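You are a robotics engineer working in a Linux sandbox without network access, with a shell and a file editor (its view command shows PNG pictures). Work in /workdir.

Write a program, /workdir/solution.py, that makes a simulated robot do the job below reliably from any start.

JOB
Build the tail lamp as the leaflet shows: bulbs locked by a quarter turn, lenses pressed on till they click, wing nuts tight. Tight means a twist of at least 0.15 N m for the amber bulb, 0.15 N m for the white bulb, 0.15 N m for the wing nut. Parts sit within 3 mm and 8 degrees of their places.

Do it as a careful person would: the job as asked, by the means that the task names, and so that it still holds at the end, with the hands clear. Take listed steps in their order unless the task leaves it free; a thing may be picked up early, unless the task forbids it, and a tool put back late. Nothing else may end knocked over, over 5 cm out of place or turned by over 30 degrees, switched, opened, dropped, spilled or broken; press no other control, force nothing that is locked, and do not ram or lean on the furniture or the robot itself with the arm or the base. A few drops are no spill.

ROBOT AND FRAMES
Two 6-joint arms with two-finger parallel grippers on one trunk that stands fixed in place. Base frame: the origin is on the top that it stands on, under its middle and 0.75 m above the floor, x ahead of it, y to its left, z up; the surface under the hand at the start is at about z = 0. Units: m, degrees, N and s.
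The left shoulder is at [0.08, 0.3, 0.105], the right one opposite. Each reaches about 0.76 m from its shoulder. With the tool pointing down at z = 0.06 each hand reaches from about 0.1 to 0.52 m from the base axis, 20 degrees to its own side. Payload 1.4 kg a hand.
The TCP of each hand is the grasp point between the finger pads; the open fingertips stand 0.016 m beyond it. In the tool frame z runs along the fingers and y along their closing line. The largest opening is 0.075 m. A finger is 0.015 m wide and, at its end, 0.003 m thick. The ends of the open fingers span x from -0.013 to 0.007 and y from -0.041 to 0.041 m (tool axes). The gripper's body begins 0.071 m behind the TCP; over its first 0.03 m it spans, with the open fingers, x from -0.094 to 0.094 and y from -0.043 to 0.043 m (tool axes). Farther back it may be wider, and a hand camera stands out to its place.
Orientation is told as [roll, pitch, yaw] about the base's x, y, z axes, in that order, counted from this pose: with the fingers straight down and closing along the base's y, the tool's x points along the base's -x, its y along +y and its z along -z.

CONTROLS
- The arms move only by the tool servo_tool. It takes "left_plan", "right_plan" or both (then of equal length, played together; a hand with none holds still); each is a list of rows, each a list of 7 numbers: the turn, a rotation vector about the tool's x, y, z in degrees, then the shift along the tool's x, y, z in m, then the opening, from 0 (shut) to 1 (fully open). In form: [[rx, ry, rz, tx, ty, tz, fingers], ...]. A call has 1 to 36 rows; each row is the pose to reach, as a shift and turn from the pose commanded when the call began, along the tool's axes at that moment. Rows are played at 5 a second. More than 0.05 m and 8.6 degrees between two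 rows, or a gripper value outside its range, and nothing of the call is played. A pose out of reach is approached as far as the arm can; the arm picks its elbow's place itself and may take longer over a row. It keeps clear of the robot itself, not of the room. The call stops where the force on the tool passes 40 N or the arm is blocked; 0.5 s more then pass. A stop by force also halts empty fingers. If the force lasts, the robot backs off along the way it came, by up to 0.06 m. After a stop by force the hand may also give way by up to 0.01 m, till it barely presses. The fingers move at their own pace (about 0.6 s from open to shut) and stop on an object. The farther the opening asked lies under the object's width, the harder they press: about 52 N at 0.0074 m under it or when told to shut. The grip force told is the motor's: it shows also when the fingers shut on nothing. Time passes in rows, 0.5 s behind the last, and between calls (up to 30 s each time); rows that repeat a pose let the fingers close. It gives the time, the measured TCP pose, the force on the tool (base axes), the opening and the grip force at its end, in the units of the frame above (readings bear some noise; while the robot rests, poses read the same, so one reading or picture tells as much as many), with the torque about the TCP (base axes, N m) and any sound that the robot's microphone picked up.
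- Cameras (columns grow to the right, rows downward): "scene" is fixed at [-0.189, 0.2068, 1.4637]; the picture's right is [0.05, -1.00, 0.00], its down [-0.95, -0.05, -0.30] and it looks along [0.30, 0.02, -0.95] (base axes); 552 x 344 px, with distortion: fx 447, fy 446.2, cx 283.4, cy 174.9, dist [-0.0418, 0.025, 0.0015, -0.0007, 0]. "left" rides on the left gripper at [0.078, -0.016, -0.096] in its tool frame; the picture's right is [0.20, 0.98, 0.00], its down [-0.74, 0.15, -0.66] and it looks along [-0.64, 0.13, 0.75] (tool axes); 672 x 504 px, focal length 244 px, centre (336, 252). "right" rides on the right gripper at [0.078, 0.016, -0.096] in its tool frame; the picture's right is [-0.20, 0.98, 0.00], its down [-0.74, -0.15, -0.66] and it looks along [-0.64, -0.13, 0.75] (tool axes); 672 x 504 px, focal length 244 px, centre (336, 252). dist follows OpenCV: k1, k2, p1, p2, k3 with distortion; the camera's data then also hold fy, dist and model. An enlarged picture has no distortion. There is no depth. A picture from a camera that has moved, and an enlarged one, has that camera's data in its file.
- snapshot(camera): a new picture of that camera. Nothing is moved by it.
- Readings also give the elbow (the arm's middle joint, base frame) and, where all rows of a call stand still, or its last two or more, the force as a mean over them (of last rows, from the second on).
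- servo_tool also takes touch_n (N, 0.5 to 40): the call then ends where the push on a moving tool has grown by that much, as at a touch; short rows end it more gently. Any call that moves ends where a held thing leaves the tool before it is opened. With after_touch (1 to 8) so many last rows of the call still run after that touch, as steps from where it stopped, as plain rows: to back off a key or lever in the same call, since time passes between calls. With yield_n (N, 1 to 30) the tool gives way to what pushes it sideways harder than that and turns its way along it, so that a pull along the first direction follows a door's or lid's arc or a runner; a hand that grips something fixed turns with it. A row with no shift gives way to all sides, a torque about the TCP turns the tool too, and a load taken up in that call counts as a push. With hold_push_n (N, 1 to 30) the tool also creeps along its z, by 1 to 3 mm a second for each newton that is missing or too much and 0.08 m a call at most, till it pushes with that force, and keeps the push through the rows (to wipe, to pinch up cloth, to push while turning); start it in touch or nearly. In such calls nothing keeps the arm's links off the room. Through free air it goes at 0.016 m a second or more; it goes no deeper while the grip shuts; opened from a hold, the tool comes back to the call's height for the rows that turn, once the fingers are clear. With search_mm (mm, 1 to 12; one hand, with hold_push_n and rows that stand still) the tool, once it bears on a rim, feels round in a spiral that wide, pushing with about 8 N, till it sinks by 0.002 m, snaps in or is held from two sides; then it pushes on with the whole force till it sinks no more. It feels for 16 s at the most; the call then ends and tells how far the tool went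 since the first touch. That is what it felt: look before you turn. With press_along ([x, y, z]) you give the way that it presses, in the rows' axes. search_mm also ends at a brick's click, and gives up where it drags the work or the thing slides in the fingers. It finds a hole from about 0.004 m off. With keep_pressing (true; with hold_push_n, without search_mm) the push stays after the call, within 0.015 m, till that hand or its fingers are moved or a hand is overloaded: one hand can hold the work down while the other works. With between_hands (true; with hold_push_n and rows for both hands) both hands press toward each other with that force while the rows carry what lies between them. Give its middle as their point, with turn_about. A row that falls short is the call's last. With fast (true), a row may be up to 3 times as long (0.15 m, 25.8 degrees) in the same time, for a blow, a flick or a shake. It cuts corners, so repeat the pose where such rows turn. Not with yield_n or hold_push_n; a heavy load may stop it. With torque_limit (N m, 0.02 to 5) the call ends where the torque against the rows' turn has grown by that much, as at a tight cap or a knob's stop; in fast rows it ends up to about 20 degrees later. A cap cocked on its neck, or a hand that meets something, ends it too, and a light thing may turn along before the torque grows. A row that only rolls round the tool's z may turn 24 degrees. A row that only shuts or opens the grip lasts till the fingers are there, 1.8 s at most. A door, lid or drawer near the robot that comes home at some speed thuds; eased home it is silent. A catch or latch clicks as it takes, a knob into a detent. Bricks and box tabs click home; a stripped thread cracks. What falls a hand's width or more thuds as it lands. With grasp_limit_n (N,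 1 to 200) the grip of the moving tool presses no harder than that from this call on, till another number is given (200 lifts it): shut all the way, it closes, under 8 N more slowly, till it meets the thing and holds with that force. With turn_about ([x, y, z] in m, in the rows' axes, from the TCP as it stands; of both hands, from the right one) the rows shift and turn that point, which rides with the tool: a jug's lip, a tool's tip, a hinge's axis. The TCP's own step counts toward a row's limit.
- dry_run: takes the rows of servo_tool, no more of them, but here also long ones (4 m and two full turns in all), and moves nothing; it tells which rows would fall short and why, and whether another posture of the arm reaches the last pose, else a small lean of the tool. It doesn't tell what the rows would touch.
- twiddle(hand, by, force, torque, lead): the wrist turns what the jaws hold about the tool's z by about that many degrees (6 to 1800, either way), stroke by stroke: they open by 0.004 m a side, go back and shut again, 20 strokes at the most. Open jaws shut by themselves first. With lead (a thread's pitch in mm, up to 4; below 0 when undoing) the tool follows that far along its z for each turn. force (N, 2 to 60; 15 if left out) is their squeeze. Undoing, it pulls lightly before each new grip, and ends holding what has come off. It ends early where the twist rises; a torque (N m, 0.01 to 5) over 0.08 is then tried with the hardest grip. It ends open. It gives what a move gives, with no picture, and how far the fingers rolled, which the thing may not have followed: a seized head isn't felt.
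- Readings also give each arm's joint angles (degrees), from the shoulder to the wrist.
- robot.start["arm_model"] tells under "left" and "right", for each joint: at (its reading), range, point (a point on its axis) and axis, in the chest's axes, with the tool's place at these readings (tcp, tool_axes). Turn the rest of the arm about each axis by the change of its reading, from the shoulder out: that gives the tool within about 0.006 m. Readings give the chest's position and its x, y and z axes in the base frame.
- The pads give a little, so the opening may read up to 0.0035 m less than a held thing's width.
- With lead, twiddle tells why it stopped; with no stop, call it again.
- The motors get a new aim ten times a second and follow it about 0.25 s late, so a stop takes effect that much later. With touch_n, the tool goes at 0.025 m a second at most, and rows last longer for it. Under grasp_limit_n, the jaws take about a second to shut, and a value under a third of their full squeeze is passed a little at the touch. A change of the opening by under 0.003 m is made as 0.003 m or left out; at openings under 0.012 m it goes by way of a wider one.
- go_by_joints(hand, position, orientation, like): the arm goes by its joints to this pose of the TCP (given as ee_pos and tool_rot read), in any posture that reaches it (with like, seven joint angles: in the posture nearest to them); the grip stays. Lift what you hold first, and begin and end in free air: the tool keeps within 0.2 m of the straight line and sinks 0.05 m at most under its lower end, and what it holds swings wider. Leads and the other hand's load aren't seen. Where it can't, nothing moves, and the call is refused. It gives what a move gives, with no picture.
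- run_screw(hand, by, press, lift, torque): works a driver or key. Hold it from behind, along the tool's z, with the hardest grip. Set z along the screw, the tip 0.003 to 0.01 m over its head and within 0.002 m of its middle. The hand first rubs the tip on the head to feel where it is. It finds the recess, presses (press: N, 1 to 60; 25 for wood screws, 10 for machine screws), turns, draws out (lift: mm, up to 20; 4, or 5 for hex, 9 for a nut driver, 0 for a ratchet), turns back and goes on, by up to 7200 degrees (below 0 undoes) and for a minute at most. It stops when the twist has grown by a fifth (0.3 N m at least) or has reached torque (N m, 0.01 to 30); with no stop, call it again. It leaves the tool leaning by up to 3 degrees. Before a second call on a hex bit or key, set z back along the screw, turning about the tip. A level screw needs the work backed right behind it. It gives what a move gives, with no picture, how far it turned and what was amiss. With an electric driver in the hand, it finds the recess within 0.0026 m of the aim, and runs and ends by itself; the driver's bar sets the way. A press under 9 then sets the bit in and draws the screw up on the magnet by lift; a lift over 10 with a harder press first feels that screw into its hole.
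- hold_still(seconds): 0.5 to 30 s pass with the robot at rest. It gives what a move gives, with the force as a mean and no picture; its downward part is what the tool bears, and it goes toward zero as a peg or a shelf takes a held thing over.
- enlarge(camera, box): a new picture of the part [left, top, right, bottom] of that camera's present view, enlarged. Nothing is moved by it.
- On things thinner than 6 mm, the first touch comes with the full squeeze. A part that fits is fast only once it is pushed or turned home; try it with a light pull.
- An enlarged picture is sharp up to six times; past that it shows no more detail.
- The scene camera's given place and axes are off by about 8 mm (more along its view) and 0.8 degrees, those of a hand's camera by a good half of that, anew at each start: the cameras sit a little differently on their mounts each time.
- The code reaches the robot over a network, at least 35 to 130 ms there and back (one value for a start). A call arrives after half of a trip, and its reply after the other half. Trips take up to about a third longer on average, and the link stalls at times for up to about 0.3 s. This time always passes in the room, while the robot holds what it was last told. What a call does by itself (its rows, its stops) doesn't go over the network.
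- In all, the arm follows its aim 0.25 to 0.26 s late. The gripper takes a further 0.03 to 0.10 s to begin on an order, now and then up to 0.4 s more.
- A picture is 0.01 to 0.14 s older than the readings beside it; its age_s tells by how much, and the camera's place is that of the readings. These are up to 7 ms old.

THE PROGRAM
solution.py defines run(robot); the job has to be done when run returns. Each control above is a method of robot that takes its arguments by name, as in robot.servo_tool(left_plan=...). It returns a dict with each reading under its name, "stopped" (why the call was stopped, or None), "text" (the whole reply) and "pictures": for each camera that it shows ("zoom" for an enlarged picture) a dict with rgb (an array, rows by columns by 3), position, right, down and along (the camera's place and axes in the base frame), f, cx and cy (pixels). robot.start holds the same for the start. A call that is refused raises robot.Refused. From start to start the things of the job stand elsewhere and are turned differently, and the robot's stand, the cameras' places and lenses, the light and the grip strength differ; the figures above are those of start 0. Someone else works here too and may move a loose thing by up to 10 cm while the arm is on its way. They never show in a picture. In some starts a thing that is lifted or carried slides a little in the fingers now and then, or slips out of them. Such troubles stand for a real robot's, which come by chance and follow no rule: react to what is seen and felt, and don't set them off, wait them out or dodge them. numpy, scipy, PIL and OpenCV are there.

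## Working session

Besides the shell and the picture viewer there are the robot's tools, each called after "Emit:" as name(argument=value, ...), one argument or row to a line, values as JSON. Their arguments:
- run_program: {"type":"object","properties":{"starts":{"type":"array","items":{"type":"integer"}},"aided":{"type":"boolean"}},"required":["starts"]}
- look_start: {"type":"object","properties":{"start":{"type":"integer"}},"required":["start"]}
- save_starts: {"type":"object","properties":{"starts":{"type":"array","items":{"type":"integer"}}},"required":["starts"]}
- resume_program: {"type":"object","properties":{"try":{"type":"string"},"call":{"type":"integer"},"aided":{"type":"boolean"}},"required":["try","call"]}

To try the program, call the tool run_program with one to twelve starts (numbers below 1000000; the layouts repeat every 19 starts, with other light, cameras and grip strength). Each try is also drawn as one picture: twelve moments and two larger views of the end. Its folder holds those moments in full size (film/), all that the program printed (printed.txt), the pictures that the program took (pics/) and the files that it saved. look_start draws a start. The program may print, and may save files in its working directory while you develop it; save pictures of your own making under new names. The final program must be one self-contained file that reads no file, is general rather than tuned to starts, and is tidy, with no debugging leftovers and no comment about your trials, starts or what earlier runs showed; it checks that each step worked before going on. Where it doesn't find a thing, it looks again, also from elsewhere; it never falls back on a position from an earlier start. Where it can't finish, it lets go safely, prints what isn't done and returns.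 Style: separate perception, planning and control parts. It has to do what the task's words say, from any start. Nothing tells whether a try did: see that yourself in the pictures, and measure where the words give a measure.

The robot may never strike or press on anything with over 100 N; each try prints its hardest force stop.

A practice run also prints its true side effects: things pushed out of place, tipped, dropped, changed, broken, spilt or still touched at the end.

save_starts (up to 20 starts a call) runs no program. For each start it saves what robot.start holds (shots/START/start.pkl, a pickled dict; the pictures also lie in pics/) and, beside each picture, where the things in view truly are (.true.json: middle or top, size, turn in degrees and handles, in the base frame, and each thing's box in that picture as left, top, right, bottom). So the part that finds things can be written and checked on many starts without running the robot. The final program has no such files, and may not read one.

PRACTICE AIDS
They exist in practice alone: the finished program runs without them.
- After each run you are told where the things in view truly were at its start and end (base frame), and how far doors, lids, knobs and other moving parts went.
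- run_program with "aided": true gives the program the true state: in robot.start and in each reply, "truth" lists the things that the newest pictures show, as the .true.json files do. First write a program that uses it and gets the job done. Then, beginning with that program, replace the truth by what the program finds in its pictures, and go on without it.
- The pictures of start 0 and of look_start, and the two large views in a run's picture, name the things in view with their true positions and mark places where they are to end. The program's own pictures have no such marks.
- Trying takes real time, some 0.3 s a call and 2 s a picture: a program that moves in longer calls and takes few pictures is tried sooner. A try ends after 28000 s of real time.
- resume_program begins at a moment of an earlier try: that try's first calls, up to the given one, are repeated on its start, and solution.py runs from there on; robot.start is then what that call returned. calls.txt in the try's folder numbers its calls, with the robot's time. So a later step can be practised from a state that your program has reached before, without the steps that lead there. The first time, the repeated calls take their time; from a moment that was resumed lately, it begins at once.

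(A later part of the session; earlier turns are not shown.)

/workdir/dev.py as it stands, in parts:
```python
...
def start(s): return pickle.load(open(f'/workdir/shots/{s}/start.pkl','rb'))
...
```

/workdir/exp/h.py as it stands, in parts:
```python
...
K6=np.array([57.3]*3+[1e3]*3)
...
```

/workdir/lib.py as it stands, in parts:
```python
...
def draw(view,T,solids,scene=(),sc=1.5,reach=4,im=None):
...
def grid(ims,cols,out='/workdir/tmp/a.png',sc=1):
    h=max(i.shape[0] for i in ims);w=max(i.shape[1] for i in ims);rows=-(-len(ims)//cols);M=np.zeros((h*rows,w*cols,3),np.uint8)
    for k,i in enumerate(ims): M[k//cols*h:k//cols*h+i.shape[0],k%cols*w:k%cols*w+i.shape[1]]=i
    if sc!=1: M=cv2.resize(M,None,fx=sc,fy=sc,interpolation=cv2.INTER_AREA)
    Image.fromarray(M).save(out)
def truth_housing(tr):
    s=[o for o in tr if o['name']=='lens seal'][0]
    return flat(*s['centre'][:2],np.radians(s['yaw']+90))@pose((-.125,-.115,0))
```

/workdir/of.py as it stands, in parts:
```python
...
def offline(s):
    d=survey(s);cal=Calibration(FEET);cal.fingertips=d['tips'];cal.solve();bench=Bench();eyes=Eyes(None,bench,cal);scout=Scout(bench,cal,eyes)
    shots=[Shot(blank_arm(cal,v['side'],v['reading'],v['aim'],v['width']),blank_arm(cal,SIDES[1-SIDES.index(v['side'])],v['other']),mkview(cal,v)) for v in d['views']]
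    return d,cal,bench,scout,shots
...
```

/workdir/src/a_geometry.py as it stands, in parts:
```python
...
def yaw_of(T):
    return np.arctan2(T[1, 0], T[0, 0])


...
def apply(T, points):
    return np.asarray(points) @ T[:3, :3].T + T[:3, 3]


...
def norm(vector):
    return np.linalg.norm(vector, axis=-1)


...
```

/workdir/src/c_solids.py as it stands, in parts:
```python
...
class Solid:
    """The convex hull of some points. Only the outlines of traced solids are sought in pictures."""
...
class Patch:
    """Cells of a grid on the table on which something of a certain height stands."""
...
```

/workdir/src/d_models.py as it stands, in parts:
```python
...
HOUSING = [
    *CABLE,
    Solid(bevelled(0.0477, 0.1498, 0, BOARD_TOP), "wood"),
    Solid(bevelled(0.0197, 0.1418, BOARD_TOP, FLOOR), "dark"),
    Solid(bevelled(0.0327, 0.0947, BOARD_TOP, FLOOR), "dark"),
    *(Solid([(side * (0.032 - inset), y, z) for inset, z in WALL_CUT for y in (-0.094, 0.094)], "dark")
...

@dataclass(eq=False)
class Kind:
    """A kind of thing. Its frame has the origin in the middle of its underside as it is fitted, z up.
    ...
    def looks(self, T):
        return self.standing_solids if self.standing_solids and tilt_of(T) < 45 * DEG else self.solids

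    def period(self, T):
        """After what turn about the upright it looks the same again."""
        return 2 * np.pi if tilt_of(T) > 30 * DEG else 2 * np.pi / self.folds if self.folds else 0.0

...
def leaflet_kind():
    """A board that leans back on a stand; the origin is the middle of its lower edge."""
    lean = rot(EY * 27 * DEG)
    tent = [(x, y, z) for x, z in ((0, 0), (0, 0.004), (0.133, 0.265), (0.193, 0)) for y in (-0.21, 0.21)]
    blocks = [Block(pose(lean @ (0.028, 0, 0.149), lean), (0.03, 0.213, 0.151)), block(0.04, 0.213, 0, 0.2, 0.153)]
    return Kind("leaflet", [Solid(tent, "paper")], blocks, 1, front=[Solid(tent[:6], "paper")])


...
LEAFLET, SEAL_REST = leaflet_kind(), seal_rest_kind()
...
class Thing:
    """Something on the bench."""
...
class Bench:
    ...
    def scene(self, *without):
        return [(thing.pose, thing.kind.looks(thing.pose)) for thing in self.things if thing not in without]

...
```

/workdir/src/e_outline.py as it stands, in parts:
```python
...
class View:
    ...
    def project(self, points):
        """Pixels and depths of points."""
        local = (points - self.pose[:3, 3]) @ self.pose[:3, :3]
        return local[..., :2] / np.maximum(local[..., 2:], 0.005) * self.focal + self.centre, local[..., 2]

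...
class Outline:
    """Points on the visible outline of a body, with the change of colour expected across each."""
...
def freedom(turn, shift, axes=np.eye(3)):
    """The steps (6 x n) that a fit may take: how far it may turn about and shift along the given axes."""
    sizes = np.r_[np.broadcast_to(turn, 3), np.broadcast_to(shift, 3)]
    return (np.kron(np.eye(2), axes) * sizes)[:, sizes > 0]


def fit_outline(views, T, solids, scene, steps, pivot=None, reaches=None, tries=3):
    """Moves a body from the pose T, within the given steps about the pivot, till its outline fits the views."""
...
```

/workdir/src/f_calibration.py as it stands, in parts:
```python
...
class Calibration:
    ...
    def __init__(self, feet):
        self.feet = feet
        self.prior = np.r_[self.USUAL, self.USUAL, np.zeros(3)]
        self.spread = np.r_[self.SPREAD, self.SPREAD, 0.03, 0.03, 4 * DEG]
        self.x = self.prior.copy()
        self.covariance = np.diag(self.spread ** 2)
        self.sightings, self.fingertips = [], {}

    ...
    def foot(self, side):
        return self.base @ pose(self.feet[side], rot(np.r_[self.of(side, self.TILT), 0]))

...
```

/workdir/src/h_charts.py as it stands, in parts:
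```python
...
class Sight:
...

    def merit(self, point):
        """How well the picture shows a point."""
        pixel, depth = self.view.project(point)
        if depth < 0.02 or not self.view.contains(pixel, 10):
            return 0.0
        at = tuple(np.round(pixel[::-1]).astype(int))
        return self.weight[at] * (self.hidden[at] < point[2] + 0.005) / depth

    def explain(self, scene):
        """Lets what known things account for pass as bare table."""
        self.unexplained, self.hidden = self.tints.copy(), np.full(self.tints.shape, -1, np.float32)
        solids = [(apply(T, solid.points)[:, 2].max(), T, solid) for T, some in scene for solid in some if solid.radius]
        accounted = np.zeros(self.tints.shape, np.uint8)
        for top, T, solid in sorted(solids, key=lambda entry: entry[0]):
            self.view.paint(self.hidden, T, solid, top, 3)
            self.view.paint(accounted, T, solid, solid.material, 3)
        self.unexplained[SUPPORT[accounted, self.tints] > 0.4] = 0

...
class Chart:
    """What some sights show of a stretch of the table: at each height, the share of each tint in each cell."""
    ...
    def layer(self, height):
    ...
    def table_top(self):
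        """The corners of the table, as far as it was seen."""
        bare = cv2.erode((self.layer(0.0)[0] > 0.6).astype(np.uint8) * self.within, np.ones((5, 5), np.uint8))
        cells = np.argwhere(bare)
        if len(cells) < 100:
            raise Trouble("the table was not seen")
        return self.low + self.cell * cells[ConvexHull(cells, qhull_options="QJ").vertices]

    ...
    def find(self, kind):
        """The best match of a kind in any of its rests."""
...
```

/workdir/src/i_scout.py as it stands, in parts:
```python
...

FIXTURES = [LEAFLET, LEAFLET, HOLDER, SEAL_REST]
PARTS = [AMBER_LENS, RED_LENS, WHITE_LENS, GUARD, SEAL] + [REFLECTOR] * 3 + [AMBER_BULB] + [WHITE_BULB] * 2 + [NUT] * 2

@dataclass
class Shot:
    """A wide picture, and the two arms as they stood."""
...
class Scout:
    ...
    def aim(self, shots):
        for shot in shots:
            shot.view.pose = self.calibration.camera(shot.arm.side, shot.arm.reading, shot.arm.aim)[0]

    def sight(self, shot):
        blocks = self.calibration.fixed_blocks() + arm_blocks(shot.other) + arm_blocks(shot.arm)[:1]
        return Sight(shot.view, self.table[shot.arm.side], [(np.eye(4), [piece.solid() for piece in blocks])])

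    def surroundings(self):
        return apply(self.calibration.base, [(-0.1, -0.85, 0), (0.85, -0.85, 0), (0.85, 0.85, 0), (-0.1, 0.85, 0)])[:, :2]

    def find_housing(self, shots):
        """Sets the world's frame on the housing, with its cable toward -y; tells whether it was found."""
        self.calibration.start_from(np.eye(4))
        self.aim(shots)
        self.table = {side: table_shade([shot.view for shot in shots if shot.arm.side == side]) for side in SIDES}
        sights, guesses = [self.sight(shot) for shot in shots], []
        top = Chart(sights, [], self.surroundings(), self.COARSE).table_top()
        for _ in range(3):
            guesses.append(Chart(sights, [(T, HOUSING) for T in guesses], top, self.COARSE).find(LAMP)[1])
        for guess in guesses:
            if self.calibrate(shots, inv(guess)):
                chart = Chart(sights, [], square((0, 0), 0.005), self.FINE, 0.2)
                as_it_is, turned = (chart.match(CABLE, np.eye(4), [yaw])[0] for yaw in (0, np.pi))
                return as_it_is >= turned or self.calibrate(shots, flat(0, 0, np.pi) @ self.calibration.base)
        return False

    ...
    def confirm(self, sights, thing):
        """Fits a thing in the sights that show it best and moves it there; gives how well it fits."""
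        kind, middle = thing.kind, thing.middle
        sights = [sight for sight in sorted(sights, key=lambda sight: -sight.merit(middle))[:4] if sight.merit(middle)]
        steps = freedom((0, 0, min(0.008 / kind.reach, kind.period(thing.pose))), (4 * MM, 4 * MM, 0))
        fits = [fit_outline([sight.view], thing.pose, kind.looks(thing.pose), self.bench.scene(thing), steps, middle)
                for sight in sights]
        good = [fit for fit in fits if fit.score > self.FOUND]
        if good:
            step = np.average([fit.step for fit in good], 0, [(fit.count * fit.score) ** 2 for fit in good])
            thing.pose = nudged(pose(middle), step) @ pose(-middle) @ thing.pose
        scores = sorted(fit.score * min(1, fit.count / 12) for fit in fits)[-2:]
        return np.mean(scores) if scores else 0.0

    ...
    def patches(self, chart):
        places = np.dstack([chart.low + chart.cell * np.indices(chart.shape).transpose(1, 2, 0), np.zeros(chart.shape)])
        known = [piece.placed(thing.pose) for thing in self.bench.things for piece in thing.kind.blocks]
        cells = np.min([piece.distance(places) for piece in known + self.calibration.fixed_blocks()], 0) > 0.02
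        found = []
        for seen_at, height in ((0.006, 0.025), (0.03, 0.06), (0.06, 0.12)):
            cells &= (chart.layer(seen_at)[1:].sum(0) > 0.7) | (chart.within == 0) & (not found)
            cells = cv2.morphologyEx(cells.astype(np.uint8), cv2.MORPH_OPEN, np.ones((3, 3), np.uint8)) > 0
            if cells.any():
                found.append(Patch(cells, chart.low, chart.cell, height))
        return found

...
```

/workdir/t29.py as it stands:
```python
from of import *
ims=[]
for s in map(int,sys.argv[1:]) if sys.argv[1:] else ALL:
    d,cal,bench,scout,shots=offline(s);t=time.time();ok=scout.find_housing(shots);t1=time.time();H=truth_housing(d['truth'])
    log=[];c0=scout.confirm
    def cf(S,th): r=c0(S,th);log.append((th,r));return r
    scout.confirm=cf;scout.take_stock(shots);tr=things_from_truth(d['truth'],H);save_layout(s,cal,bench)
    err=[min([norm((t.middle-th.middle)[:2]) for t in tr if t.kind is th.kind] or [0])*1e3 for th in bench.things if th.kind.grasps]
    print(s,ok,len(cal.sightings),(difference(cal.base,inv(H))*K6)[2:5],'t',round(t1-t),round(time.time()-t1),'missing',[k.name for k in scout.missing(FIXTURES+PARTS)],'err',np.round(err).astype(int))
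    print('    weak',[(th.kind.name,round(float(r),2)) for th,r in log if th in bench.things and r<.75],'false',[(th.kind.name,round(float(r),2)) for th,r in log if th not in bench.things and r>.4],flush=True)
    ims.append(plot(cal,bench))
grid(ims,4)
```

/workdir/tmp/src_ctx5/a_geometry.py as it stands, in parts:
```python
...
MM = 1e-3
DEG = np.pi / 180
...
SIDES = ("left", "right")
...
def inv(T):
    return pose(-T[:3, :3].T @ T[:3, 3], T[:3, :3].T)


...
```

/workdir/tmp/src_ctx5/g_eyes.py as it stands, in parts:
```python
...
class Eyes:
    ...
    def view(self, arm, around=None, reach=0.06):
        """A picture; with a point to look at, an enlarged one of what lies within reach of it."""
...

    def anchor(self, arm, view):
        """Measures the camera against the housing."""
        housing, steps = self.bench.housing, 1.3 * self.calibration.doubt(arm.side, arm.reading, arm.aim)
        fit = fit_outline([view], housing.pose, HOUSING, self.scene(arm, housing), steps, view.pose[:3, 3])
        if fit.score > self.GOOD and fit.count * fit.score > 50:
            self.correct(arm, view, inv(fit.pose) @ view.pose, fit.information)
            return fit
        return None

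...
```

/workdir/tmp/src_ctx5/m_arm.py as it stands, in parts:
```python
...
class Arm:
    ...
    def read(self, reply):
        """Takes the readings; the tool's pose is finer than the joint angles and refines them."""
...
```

View /workdir/tmp/a.png

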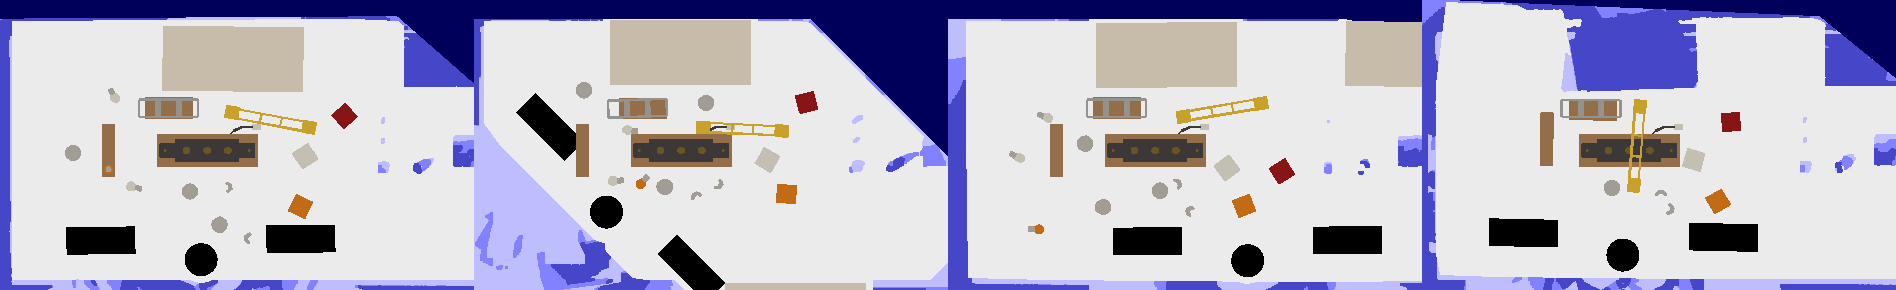

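```bash
cd /workdir; cat > t30.py <<'E'
from of import *
d,cal,bench,scout,shots=offline(int(sys.argv[1]));ims=[]
f0=fit_outline
import of,sv,lib
def ff(views,T,solids,scene,steps,pivot=None,**k):
    f=f0(views,T,solids,scene,steps,pivot,**k);sh=[x for x in shots if x.view is views[0]][0]
    print(sh.arm.side,shots.index(sh) if 0 else '',f.count,round(f.score,2),f.step*K6,norm(steps)*K6);ims.append(draw(views[0],f.pose,solids,scene,1));return f
lib.__dict__['fit_outline']=ff
scout.find_housing(shots);print(cal.x[:6]/DEG,cal.x[12:14]/DEG,cal.x[14:20]*K6);print(cal.x[20:26]/DEG,cal.x[32:34]/DEG,cal.x[34:40]*K6)
grid(ims[:12],4,sc=.7)
E
python3 t30.py 2
```

```text
right  0 0.0 [ -5.67  11.5   -9.58 164.53  62.28  10.5 ] [ 3.04  3.37  6.77 57.17 44.27 10.94]
right  0 0.0 [ -7.38   9.69   4.18 177.49  39.45 -46.78] [ 3.05  3.36  6.77 45.23 46.98 11.94]
left  271 0.53 [-3.07 -1.05 -0.19 -5.27 56.48 15.16] [ 3.21  3.24  6.77 41.87 41.34 13.29]
right  282 0.86 [  1.52  -1.4   -1.26 -10.97 -47.33   6.54] [ 3.19  3.23  5.39 22.13 16.42 11.76]
left  246 0.9 [ -1.17   0.53  -1.51   2.83 -35.8   -8.63] [ 1.31  1.69  0.87 13.33 10.44  5.59]
right  237 0.84 [-0.3  -0.22  0.42  1.68 -3.03 -0.84] [0.96 1.22 0.63 5.85 3.81 3.8 ]
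right  162 0.98 [-0.49 -0.56  0.1   0.47 -4.02 -3.  ] [0.68 0.71 0.47 4.91 4.85 3.62]
left  88 0.67 [  1.46   1.23  -0.23 -15.92   1.44   2.64] [ 1.15  1.25  0.5  14.1   8.39  4.97]
right  112 0.78 [-0.13  0.46 -0.03  0.23 -2.6  -3.  ] [0.83 0.77 0.46 3.54 6.69 3.61]
right  118 0.63 [-0.06 -0.09 -0.03  0.52 -0.86 -0.53] [0.57 0.61 0.45 2.89 2.46 2.59]
left  201 0.12 [-0.   -0.27  0.01  6.57  2.8   1.97] [0.83 0.85 0.52 5.04 4.95 3.15]
right  103 0.72 [-0.35 -0.05 -0.02  1.29  0.98  0.87] [0.82 0.69 0.44 3.28 4.42 3.96]
left  103 0.84 [-0.05 -0.13 -0.11  0.65 -1.91  0.21] [0.6  0.68 0.49 3.53 3.16 3.21]
right  108 0.71 [-0.   -0.08  0.07  0.24  0.04 -0.2 ] [0.5  0.57 0.43 2.84 2.44 2.77]
left  98 0.81 [ 0.03 -0.12 -0.26 -0.05 -2.36  0.34] [0.54 0.71 0.47 3.81 3.6  3.43]
left  130 0.26 [ 0.38  0.01 -0.14 -3.64 -4.28 -0.48] [0.81 0.9  0.46 4.61 6.75 3.36]
[-3.11  2.95  0.37  0.25 -1.5  -4.36] [ 0.13 -1.62] [ -0.28   0.6    0.17  16.09 -17.13   0.46]
[ 0.98  0.47  0.92  1.07  0.99 -0.21] [ 0.01 -1.3 ] [ 0.24 -0.41  0.18 -0.17 -2.29 -1.17]
```

View /workdir/tmp/a.png

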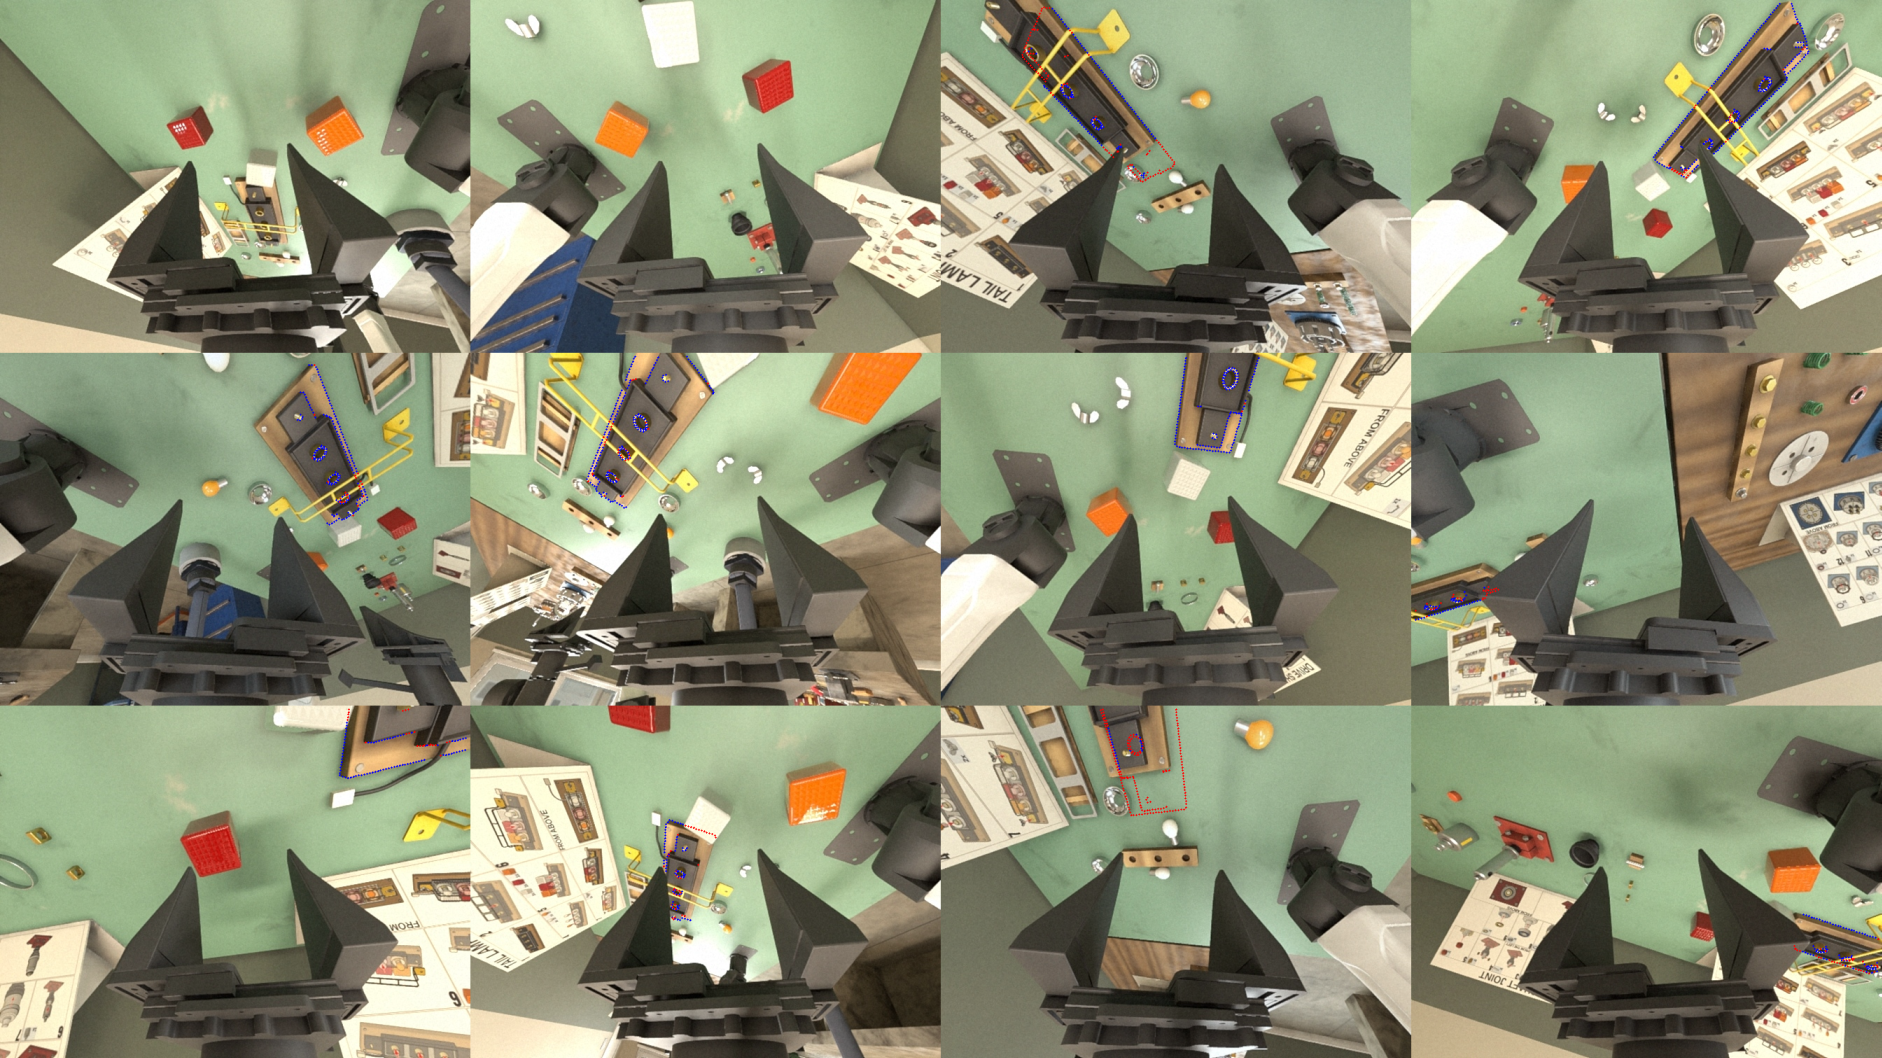

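```bash
cd /workdir; python3 - <<'E'
p='/workdir/src/i_scout.py';s=open(p).read()
s=s.replace('''        self.aim(shots)
        shown = [len(Outline(shot.view, np.eye(4), HOUSING, [], 5).points) for shot in shots]
        for index in np.argsort(shown)[::-1][:np.count_nonzero(np.array(shown) > 60)]:
            self.aim([shots[index]])
            self.eyes.anchor(copy.copy(shots[index].arm), shots[index].view)
        self.aim(shots)
        return len(self.calibration.sightings) >= 4
''','''        left = list(shots)
        for least in (self.SURE, self.SURE, self.FOUND):
            self.aim(left)
            shown = [(len(Outline(shot.view, np.eye(4), HOUSING, [], 5).points), shot) for shot in left]
            for count, shot in sorted(shown, key=lambda entry: -entry[0]):
                self.aim([shot])
                if count > 60 and self.eyes.anchor(copy.copy(shot.arm), shot.view, least):
                    left.remove(shot)
        self.aim(shots)
        return len(shots) - len(left) >= 4
''').replace("@dataclass\nclass Shot","@dataclass(eq=False)\nclass Shot")
s=s.replace('''        found = []
        for seen_at, height in ((0.006, 0.025), (0.03, 0.06), (0.06, 0.12)):
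            cells &= (chart.layer(seen_at)[1:].sum(0) > 0.7) | (chart.within == 0) & (not found)
''','''        found = [Patch(chart.within == 0, chart.low, chart.cell, 0.05)]
        for seen_at, height in ((0.006, 0.025), (0.03, 0.06), (0.06, 0.1), (0.1, 0.27)):
            cells &= (chart.layer(seen_at)[1:].sum(0) > 0.7) & (chart.within > 0)
''')
s=s.replace("FIXTURES = [LEAFLET, LEAFLET,","FIXTURES = [LEAFLET,")
open(p,'w').write(s)
p='/workdir/src/g_eyes.py';s=open(p).read()
s=s.replace("def anchor(self, arm, view):","def anchor(self, arm, view, least=GOOD):").replace("if fit.score > self.GOOD and fit.count * fit.score > 50:","if fit.score > least and fit.count * fit.score > 50:")
open(p,'w').write(s)
p='/workdir/src/f_calibration.py';s=open(p).read()
s=s.replace("0.03, 0.03, 4 * DEG]","0.015, 0.015, 3 * DEG]")
open(p,'w').write(s)
E
(python3 t29.py 0 20 2 22 23 24 6 26 27 > tmp/o1.txt; cp tmp/a.png tmp/b.png) & sleep 1; sed 's#grid(ims,4)#grid(ims,4,"/workdir/tmp/c.png")#' t29.py > tmp/t29b.py; PYTHONPATH=/workdir python3 tmp/t29b.py 9 29 30 12 13 33 34 35 36 > tmp/o2.txt; wait; cat tmp/o1.txt tmp/o2.txt
```

```text
0 True 11 [ 0.33 -0.45  2.38] t 4 16 missing [] err [0 2 1 1 2 0 0 0 1 1 0 0 0]
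    weak [] false []
20 True 13 [ 0.43  2.6  -1.59] t 4 17 missing [] err [1 2 1 1 2 1 2 0 1 1 1 0 1]
    weak [('seal rest', 0.72)] false []
2 True 14 [-0.57 12.06  0.76] t 5 18 missing ['leaflet'] err [2 1 1 1 2 0 1 1 1 1 2 1 1]
    weak [('seal rest', 0.74), ('guard', 0.73)] false []
22 True 12 [-0.14 -3.49 -0.98] t 4 17 missing [] err [3 6 1 4 2 0 1 1 1 1 1 1 1]
    weak [('leaflet', 0.74), ('reflector', 0.71)] false [('reflector', 0.71), ('reflector', 0.67)]
23 True 12 [0.13 1.1  4.6 ] t 5 15 missing ['leaflet'] err [3 6 5 1 2 1 0 1 1 1 1 1 5]
    weak [] false [('reflector', 0.44)]
24 True 11 [ -1.63 -10.78  21.24] t 4 16 missing ['leaflet'] err [22 23 18 19 13 17 17 19 17 16 16 20 19]
    weak [] false [('leaflet', 0.41)]
6 True 10 [ 0.89 -4.37 15.11] t 4 16 missing [] err [14 20 15 16 16 17 13 18 14 14 17 12 13]
    weak [('leaflet', 0.73)] false []
26 True 11 [-0.67 13.86  1.36] t 4 15 missing [] err [2 2 2 1 2 1 0 1 1 3 1 2 0]
    weak [] false []
27 True 13 [-0.88  4.99 -0.43] t 5 16 missing [] err [3 3 1 1 2 2 3 1 2 2 3 2 2]
    weak [('leaflet', 0.73)] false []Traceback (most recent call last):
  File "/workdir/tmp/t29b.py", line 1, in <module>
    from of import *
  File "/workdir/of.py", line 2, in <module>
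    from sv import *
  File "/workdir/sv.py", line 1, in <module>
    from lib import *
  File "/workdir/lib.py", line 2, in <module>
    for _f in sorted(glob.glob('/workdir/src/*.py')): exec(compile(open(_f).read(),_f,'exec'))
                                                      ~~~~^^^^^^^^^^^^^^^^^^^^^^^^^^^^^^^^^^^^
  File "/workdir/src/a_geometry.py", line 11, in <module>
    import cv2
ModuleNotFoundError: No module named 'cv2'
```

```bash
cd /workdir; sed -i 's#^grid(ims,4)#import os;grid(ims,3,os.environ.get("O","/workdir/tmp/a.png"))#' t29.py; cat > t31.py <<'E'
from of import *
ims=[]
for s in map(int,sys.argv[1:]):
    d,cal,bench,scout,shots=offline(s);scout.find_housing(shots);S=[scout.sight(x) for x in shots]
    top=Chart(S,bench.scene(),scout.surroundings(),.006).table_top();m,T=Chart(S,bench.scene(),top,.006,.1).find(LEAFLET);th=Thing(LEAFLET,T)
    H=truth_housing(d['truth']);print(s,round(m,2),T[:2,3]*1e3,yaw_of(T)/DEG,[(apply(inv(H),o['centre'])*1e3,o['yaw'],o['size']) for o in d['truth'] if 'tail lamp leaf' in o['name']][:1])
    mid=th.middle
    for sg in sorted(S,key=lambda x:-x.merit(mid))[:4]:
        f=fit_outline([sg.view],T,LEAFLET.solids,bench.scene(),freedom((0,0,.03),(.004,.004,0)),mid);print('   ',sg.merit(mid),f.count,f.score,f.step*K6);ims.append(draw(sg.view,f.pose,LEAFLET.solids,bench.scene(),1))
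grid(ims,4,sc=.7)
E
python3 t31.py 2 23 24
```

```text
2 0.67 [175.59   4.32] 0.0 [(array([280.,  11., 133.]), -88.0, [0.42, 0.193, 0.265])]
    0.0 54 0.9814814814814815 [ 0.    0.    1.77 14.    0.44  0.  ]
    0.0 59 0.9491525423728814 [ 0.    0.    1.58 14.47  3.37  0.  ]
    0.0 0 0.0 [0. 0. 0. 0. 0. 0.]
    0.0 146 0.3904109589041096 [ 0.    0.    1.8  13.31  2.05  0.  ]
23 0.68 [ 171.2  -749.62] -2.48275862068965 []
    0.0 0 0.0 [0. 0. 0. 0. 0. 0.]
    0.0 56 0.017857142857142856 [ 0.    0.    0.07 -0.01 -0.24  0.  ]
    0.0 38 0.5789473684210527 [0.   0.   3.73 5.32 1.91 0.  ]
    0.0 12 0.08333333333333333 [ 0.    0.    0.31 -0.52 -0.25  0.  ]
24 0.73 [174.57 100.02] -2.48275862068965 []
    0.2563555396346277 0 0.0 [0. 0. 0. 0. 0. 0.]
    0.133972720638871 101 0.8118811881188119 [ 0.    0.    0.3  10.31 -2.5   0.  ]
    0.0 93 0.989247311827957 [ 0.    0.    0.35 10.99 -3.29  0.  ]
    0.0 83 0.5301204819277109 [0.   0.   0.68 3.31 2.59 0.  ]
```

View /workdir/tmp/a.png

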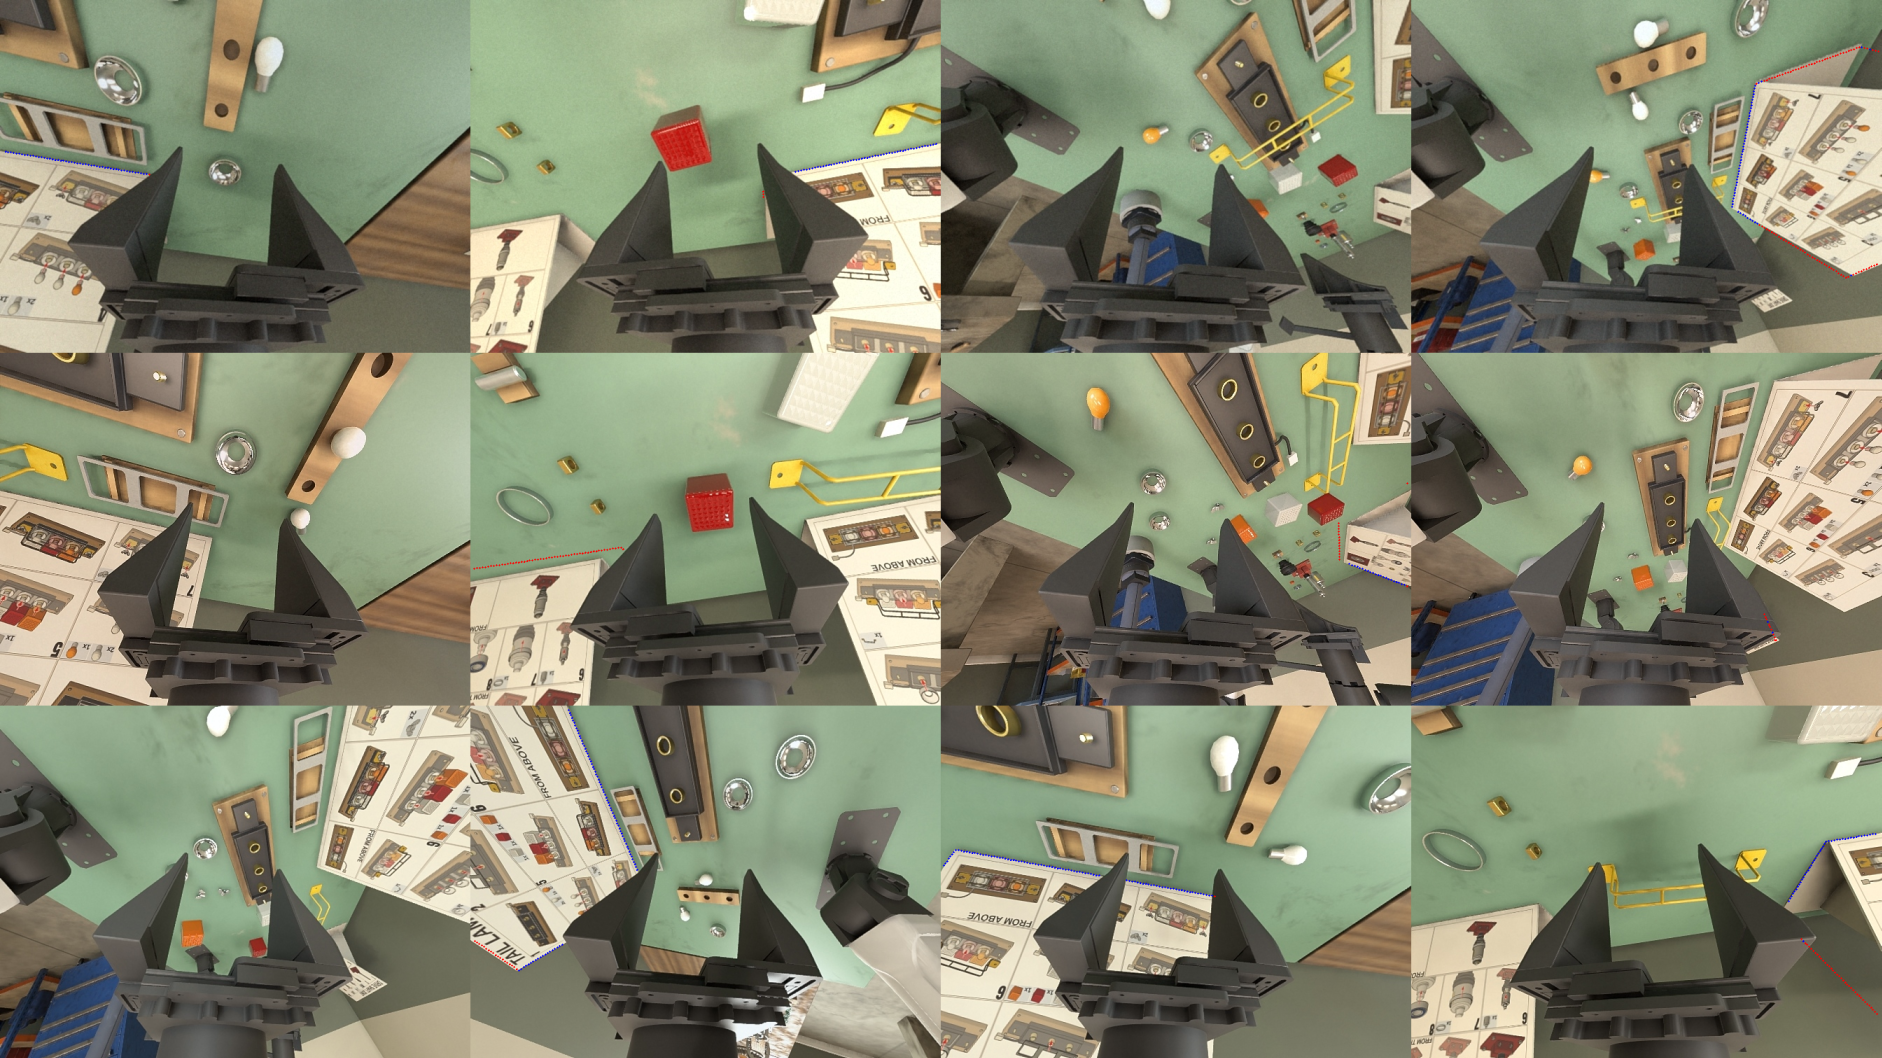

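```bash
cd /workdir; python3 - <<'E'
p='/workdir/src/h_charts.py';s=open(p).read()
s=s[:s.index('    def merit(self, point):')]+'''    def merit(self, T, solids, scene):
        """How much of a body's outline the picture shows well."""
        columns, rows = np.round(Outline(self.view, T, solids, scene, 4).pixels).astype(int).T
        return self.weight[rows, columns].sum()

'''+s[s.index('    def explain(self, scene):'):]
open(p,'w').write(s)
p='/workdir/src/i_scout.py';s=open(p).read()
s=s.replace('''        kind, middle = thing.kind, thing.middle
        sights = [sight for sight in sorted(sights, key=lambda sight: -sight.merit(middle))[:4] if sight.merit(middle)]
        steps = freedom((0, 0, min(0.008 / kind.reach, kind.period(thing.pose))), (4 * MM, 4 * MM, 0))
        fits = [fit_outline([sight.view], thing.pose, kind.looks(thing.pose), self.bench.scene(thing), steps, middle)
                for sight in sights]
''','''        kind, middle, solids, scene = thing.kind, thing.middle, thing.kind.looks(thing.pose), self.bench.scene(thing)
        merits = np.array([sight.merit(thing.pose, solids, scene) for sight in sights])
        shift = 3.5 * MM + kind.reach / 60
        steps = freedom((0, 0, min(0.008 / kind.reach, kind.period(thing.pose))), (shift, shift, 0))
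        fits = [fit_outline([sights[index].view], thing.pose, solids, scene, steps, middle)
                for index in np.argsort(-merits)[:4] if merits[index] > 0]
''').replace("FIXTURES = [LEAFLET,","FIXTURES = [LEAFLET, LEAFLET,")
open(p,'w').write(s)
p='/workdir/src/d_models.py';s=open(p).read()
s=s.replace('''    return Kind("leaflet", [Solid(tent, "paper")], blocks, 1, front=[Solid(tent[:6], "paper")])''','''    front = [Solid([(x, y + side, z) for x, z in ((0, 0), (0, 0.004), (0.05, 0.102), (0.05, 0)) for side in (-0.07, 0.07)],
                   "paper") for y in (-0.14, 0, 0.14)]
    return Kind("leaflet", front + [Solid(tent, "paper", False)], blocks, 1, front=[Solid(tent[:6], "paper")])''')
open(p,'w').write(s)
E
(O=tmp/b.png python3 t29.py 0 20 2 22 23 24 6 26 27 > tmp/o1.txt) & O=tmp/c.png python3 t29.py 9 29 30 12 13 33 34 35 36 > tmp/o2.txt; wait; cat tmp/o1.txt tmp/o2.txt
```

```text
0 True 11 [ 0.33 -0.45  2.38] t 5 20 missing [] err [0 2 1 1 2 0 0 0 1 1 0 0 0]
    weak [] false []
20 True 13 [ 0.43  2.6  -1.59] t 5 20 missing [] err [1 2 1 1 2 1 2 0 1 1 1 0 1]
    weak [('seal rest', 0.71)] false [('leaflet', 0.72)]
2 True 14 [-0.57 12.06  0.76] t 6 23 missing [] err [1 1 1 1 2 0 1 1 1 1 2 1 1]
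    weak [('seal rest', 0.73), ('guard', 0.74)] false [('leaflet', 0.74)]
22 True 12 [-0.14 -3.49 -0.98] t 4 18 missing [] err [3 6 2 4 2 0 1 1 1 1 1 1 1]
    weak [] false []
23 True 12 [0.13 1.1  4.6 ] t 5 18 missing [] err [3 6 6 0 2 1 1 1 1 1 1 1 5]
    weak [('reflector', 0.7)] false [('reflector', 0.43)]
24 True 11 [ -1.63 -10.78  21.24] t 4 17 missing [] err [22 23 18 19 14 17 17 19 17 16 16 20 19]
    weak [] false []
6 True 10 [ 0.89 -4.37 15.11] t 4 21 missing [] err [14 20 15 16 16 17 13 18 14 14 17 12 13]
    weak [('seal rest', 0.75)] false []
26 True 11 [-0.67 13.86  1.36] t 4 18 missing [] err [3 2 2 2 2 1 1 1 1 2 1 2 0]
    weak [] false []
27 True 13 [-0.88  4.99 -0.43] t 6 18 missing [] err [3 3 1 2 2 2 3 1 3 2 3 2 2]
    weak [] false []
9 True 12 [-0.81  7.08  1.75] t 5 20 missing [] err [1 2 1 1 2 1 1 1 1 3 2 1 0]
    weak [] false []
29 True 13 [ 0.66 -6.44 -2.22] t 5 17 missing [] err [1 1 0 1 1 0 2 1 2 1 1 1 1]
    weak [] false []
30 True 12 [-0.31  5.21  0.64] t 4 19 missing [] err [3 3 0 2 1 1 1 0 1 1 1 1 1]
    weak [('reflector', 0.75)] false [('reflector', 0.4)]
12 True 11 [ 0.74 10.72 -0.68] t 4 19 missing [] err [1 1 1 3 2 0 1 0 0 1 1 1 1]
    weak [('reflector', 0.75), ('reflector', 0.74)] false [('reflector', 0.74), ('reflector', 0.47), ('reflector', 0.47)]
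13 True 11 [-0.34  6.22 -2.99] t 4 21 missing [] err [1 2 2 1 2 1 1 2 3 3 2 1 0]
    weak [('seal rest', 0.74), ('reflector', 0.71)] false [('leaflet', 0.72), ('reflector', 0.41)]
33 True 13 [-0.29  6.92  0.71] t 5 16 missing [] err [2 3 1 1 3 2 3 1 1 0 3 1 1]
    weak [] false []
34 True 12 [ 3.13 -6.5  -0.74] t 6 18 missing [] err [3 2 3 2 1 1 1 2 1 0 1 0 1]
    weak [] false []
35 True 11 [ 0.02 -1.84  0.15] t 5 19 missing [] err [1 1 0 1 2 1 1 1 1 2 1 1 1]
    weak [('reflector', 0.72)] false [('leaflet', 0.53), ('reflector', 0.44)]
36 True 13 [ 0.78 -3.25 -5.78] t 5 25 missing [] err [2 3 1 2 4 2 1 3 4 4 4 1 2]
    weak [('seal rest', 0.72), ('reflector', 0.74), ('wing nut', 0.72)] false [('reflector', 0.42), ('wing nut', 0.5)]
```

```bash
cd /workdir; python3 - <<'E'
from of import *
for s in (0,3,6,15):
    st=start(s);m=st['arm_model'];print(s,st['chest position'],st['chest axes'],[m[k]['joints'][0] if 'joints' in m[k] else m[k] for k in SIDES][0] if s==0 else '')
print(json.dumps(m['left'])[:900])
d,cal,bench,scout,shots=offline(34);scout.find_housing(shots);print(cal.x[:6]/DEG,cal.x[12:14]/DEG,cal.x[14:20]*K6);print(cal.x[20:26]/DEG,cal.x[32:34]/DEG,cal.x[34:40]*K6, np.sqrt(np.diag(cal.covariance))[40:])
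ims=[]
for sh in shots[2:22:3]:
    im=sh.view.rgb.astype(np.uint8).copy()
    for k in SIDES:
        px,z=sh.view.project(apply(cal.foot(k),[(-.04,-.102,.01),(.04,-.102,.01),(.04,.102,.01),(-.04,.102,.01)]))
        if z.min()>.02: cv2.polylines(im,[px.astype(np.int32)],True,(255,0,0),1)
    ims.append(im)
grid(ims,4,sc=.7)
E
```

```text
0 [-0.0002, -0.0002, 0.105] [[1.0, 0.0, 0.0], [0.0, 1.0, 0.0], [0.0, 0.0, 1.0]] {'at': [0.64, 24.98, 0.0, 76.95, 78.73, 89.23, 0.89], 'range': [[-148.0, 173.0], [-88.0, 118.0], [0.0, 0.0], [2.0, 175.0], [-88.0, 88.0], [2.0, 178.0], [-118.0, 118.0]], 'point': [[0.06, 0.3, -0.0409], [0.08, 0.2998, 0.0], [0.08, 0.2998, 0.0], [0.1915, 0.2985, 0.2393], [0.4436, 0.2957, 0.2474], [0.4822, 0.2953, 0.173], [0.4423, 0.2953, 0.1381]], 'axis': [[0.0, 0.0, -1.0], [0.0112, 0.9999, 0.0], [0.0, 0.0, 0.0], [0.0112, 0.9999, 0.0], [0.0112, 0.9999, 0.0], [0.9999, -0.0112, -0.0115], [0.0116, 0.0133, 0.9998]], 'slides': [False, False, False, False, False, False, False], 'tcp': [0.3968, 0.2933, 0.0077], 'tool_axes': [[-0.9999, -0.0044, 0.0117], [-0.0046, 0.9999, -0.0132], [-0.0116, -0.0133, -0.9998]]}
3 [0.0001, 0.0, 0.105] [[1.0, 0.0, 0.0], [0.0, 1.0, 0.0], [0.0, 0.0, 1.0]] 
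6 [-0.0, -0.0, 0.105] [[1.0, 0.0, 0.0], [0.0, 1.0, 0.0], [0.0, 0.0, 1.0]] 
15 [-0.0, 0.0, 0.105] [[1.0, 0.0, 0.0], [0.0, 1.0, 0.0], [0.0, 0.0, 1.0]] 
{"at": [0.68, 24.97, 0.0, 74.95, 80.27, 89.01, 1.01], "range": [[-148.0, 173.0], [-88.0, 118.0], [0.0, 0.0], [2.0, 175.0], [-88.0, 88.0], [2.0, 178.0], [-118.0, 118.0]], "point": [[0.06, 0.3, -0.0409], [0.08, 0.2997, 0.0], [0.08, 0.2997, 0.0], [0.1915, 0.2984, 0.2393], [0.4431, 0.2955, 0.2562], [0.4824, 0.295, 0.1821], [0.4427, 0.2949, 0.1469]], "axis": [[0.0, 0.0, -1.0], [0.0118, 0.9999, 0.0], [0.0, 0.0, 0.0], [0.0118, 0.9999, 0.0], [0.0118, 0.9999, 0.0], [0.9999, -0.0118, -0.0035], [0.0037, 0.0173, 0.9998]], "slides": [false, false, false, false, false, false, false], "tcp": [0.3982, 0.2923, 0.0161], "tool_axes": [[-1.0, -0.0059, 0.0038], [-0.0059, 0.9998, -0.0173], [-0.0037, -0.0173, -0.9998]]}
[-2.73  0.11 -0.24 -5.46 -1.36 -0.23] [ 0.24 -0.52] [-0.48  0.13 -0.18 -0.93  6.54 -1.91]
[-1.97  0.51  0.63  1.96 -0.38 -0.86] [ 0.23 -1.06] [ 0.11 -0.23 -0.16 -0.64  7.84 -5.11] [0. 0. 0.]
```

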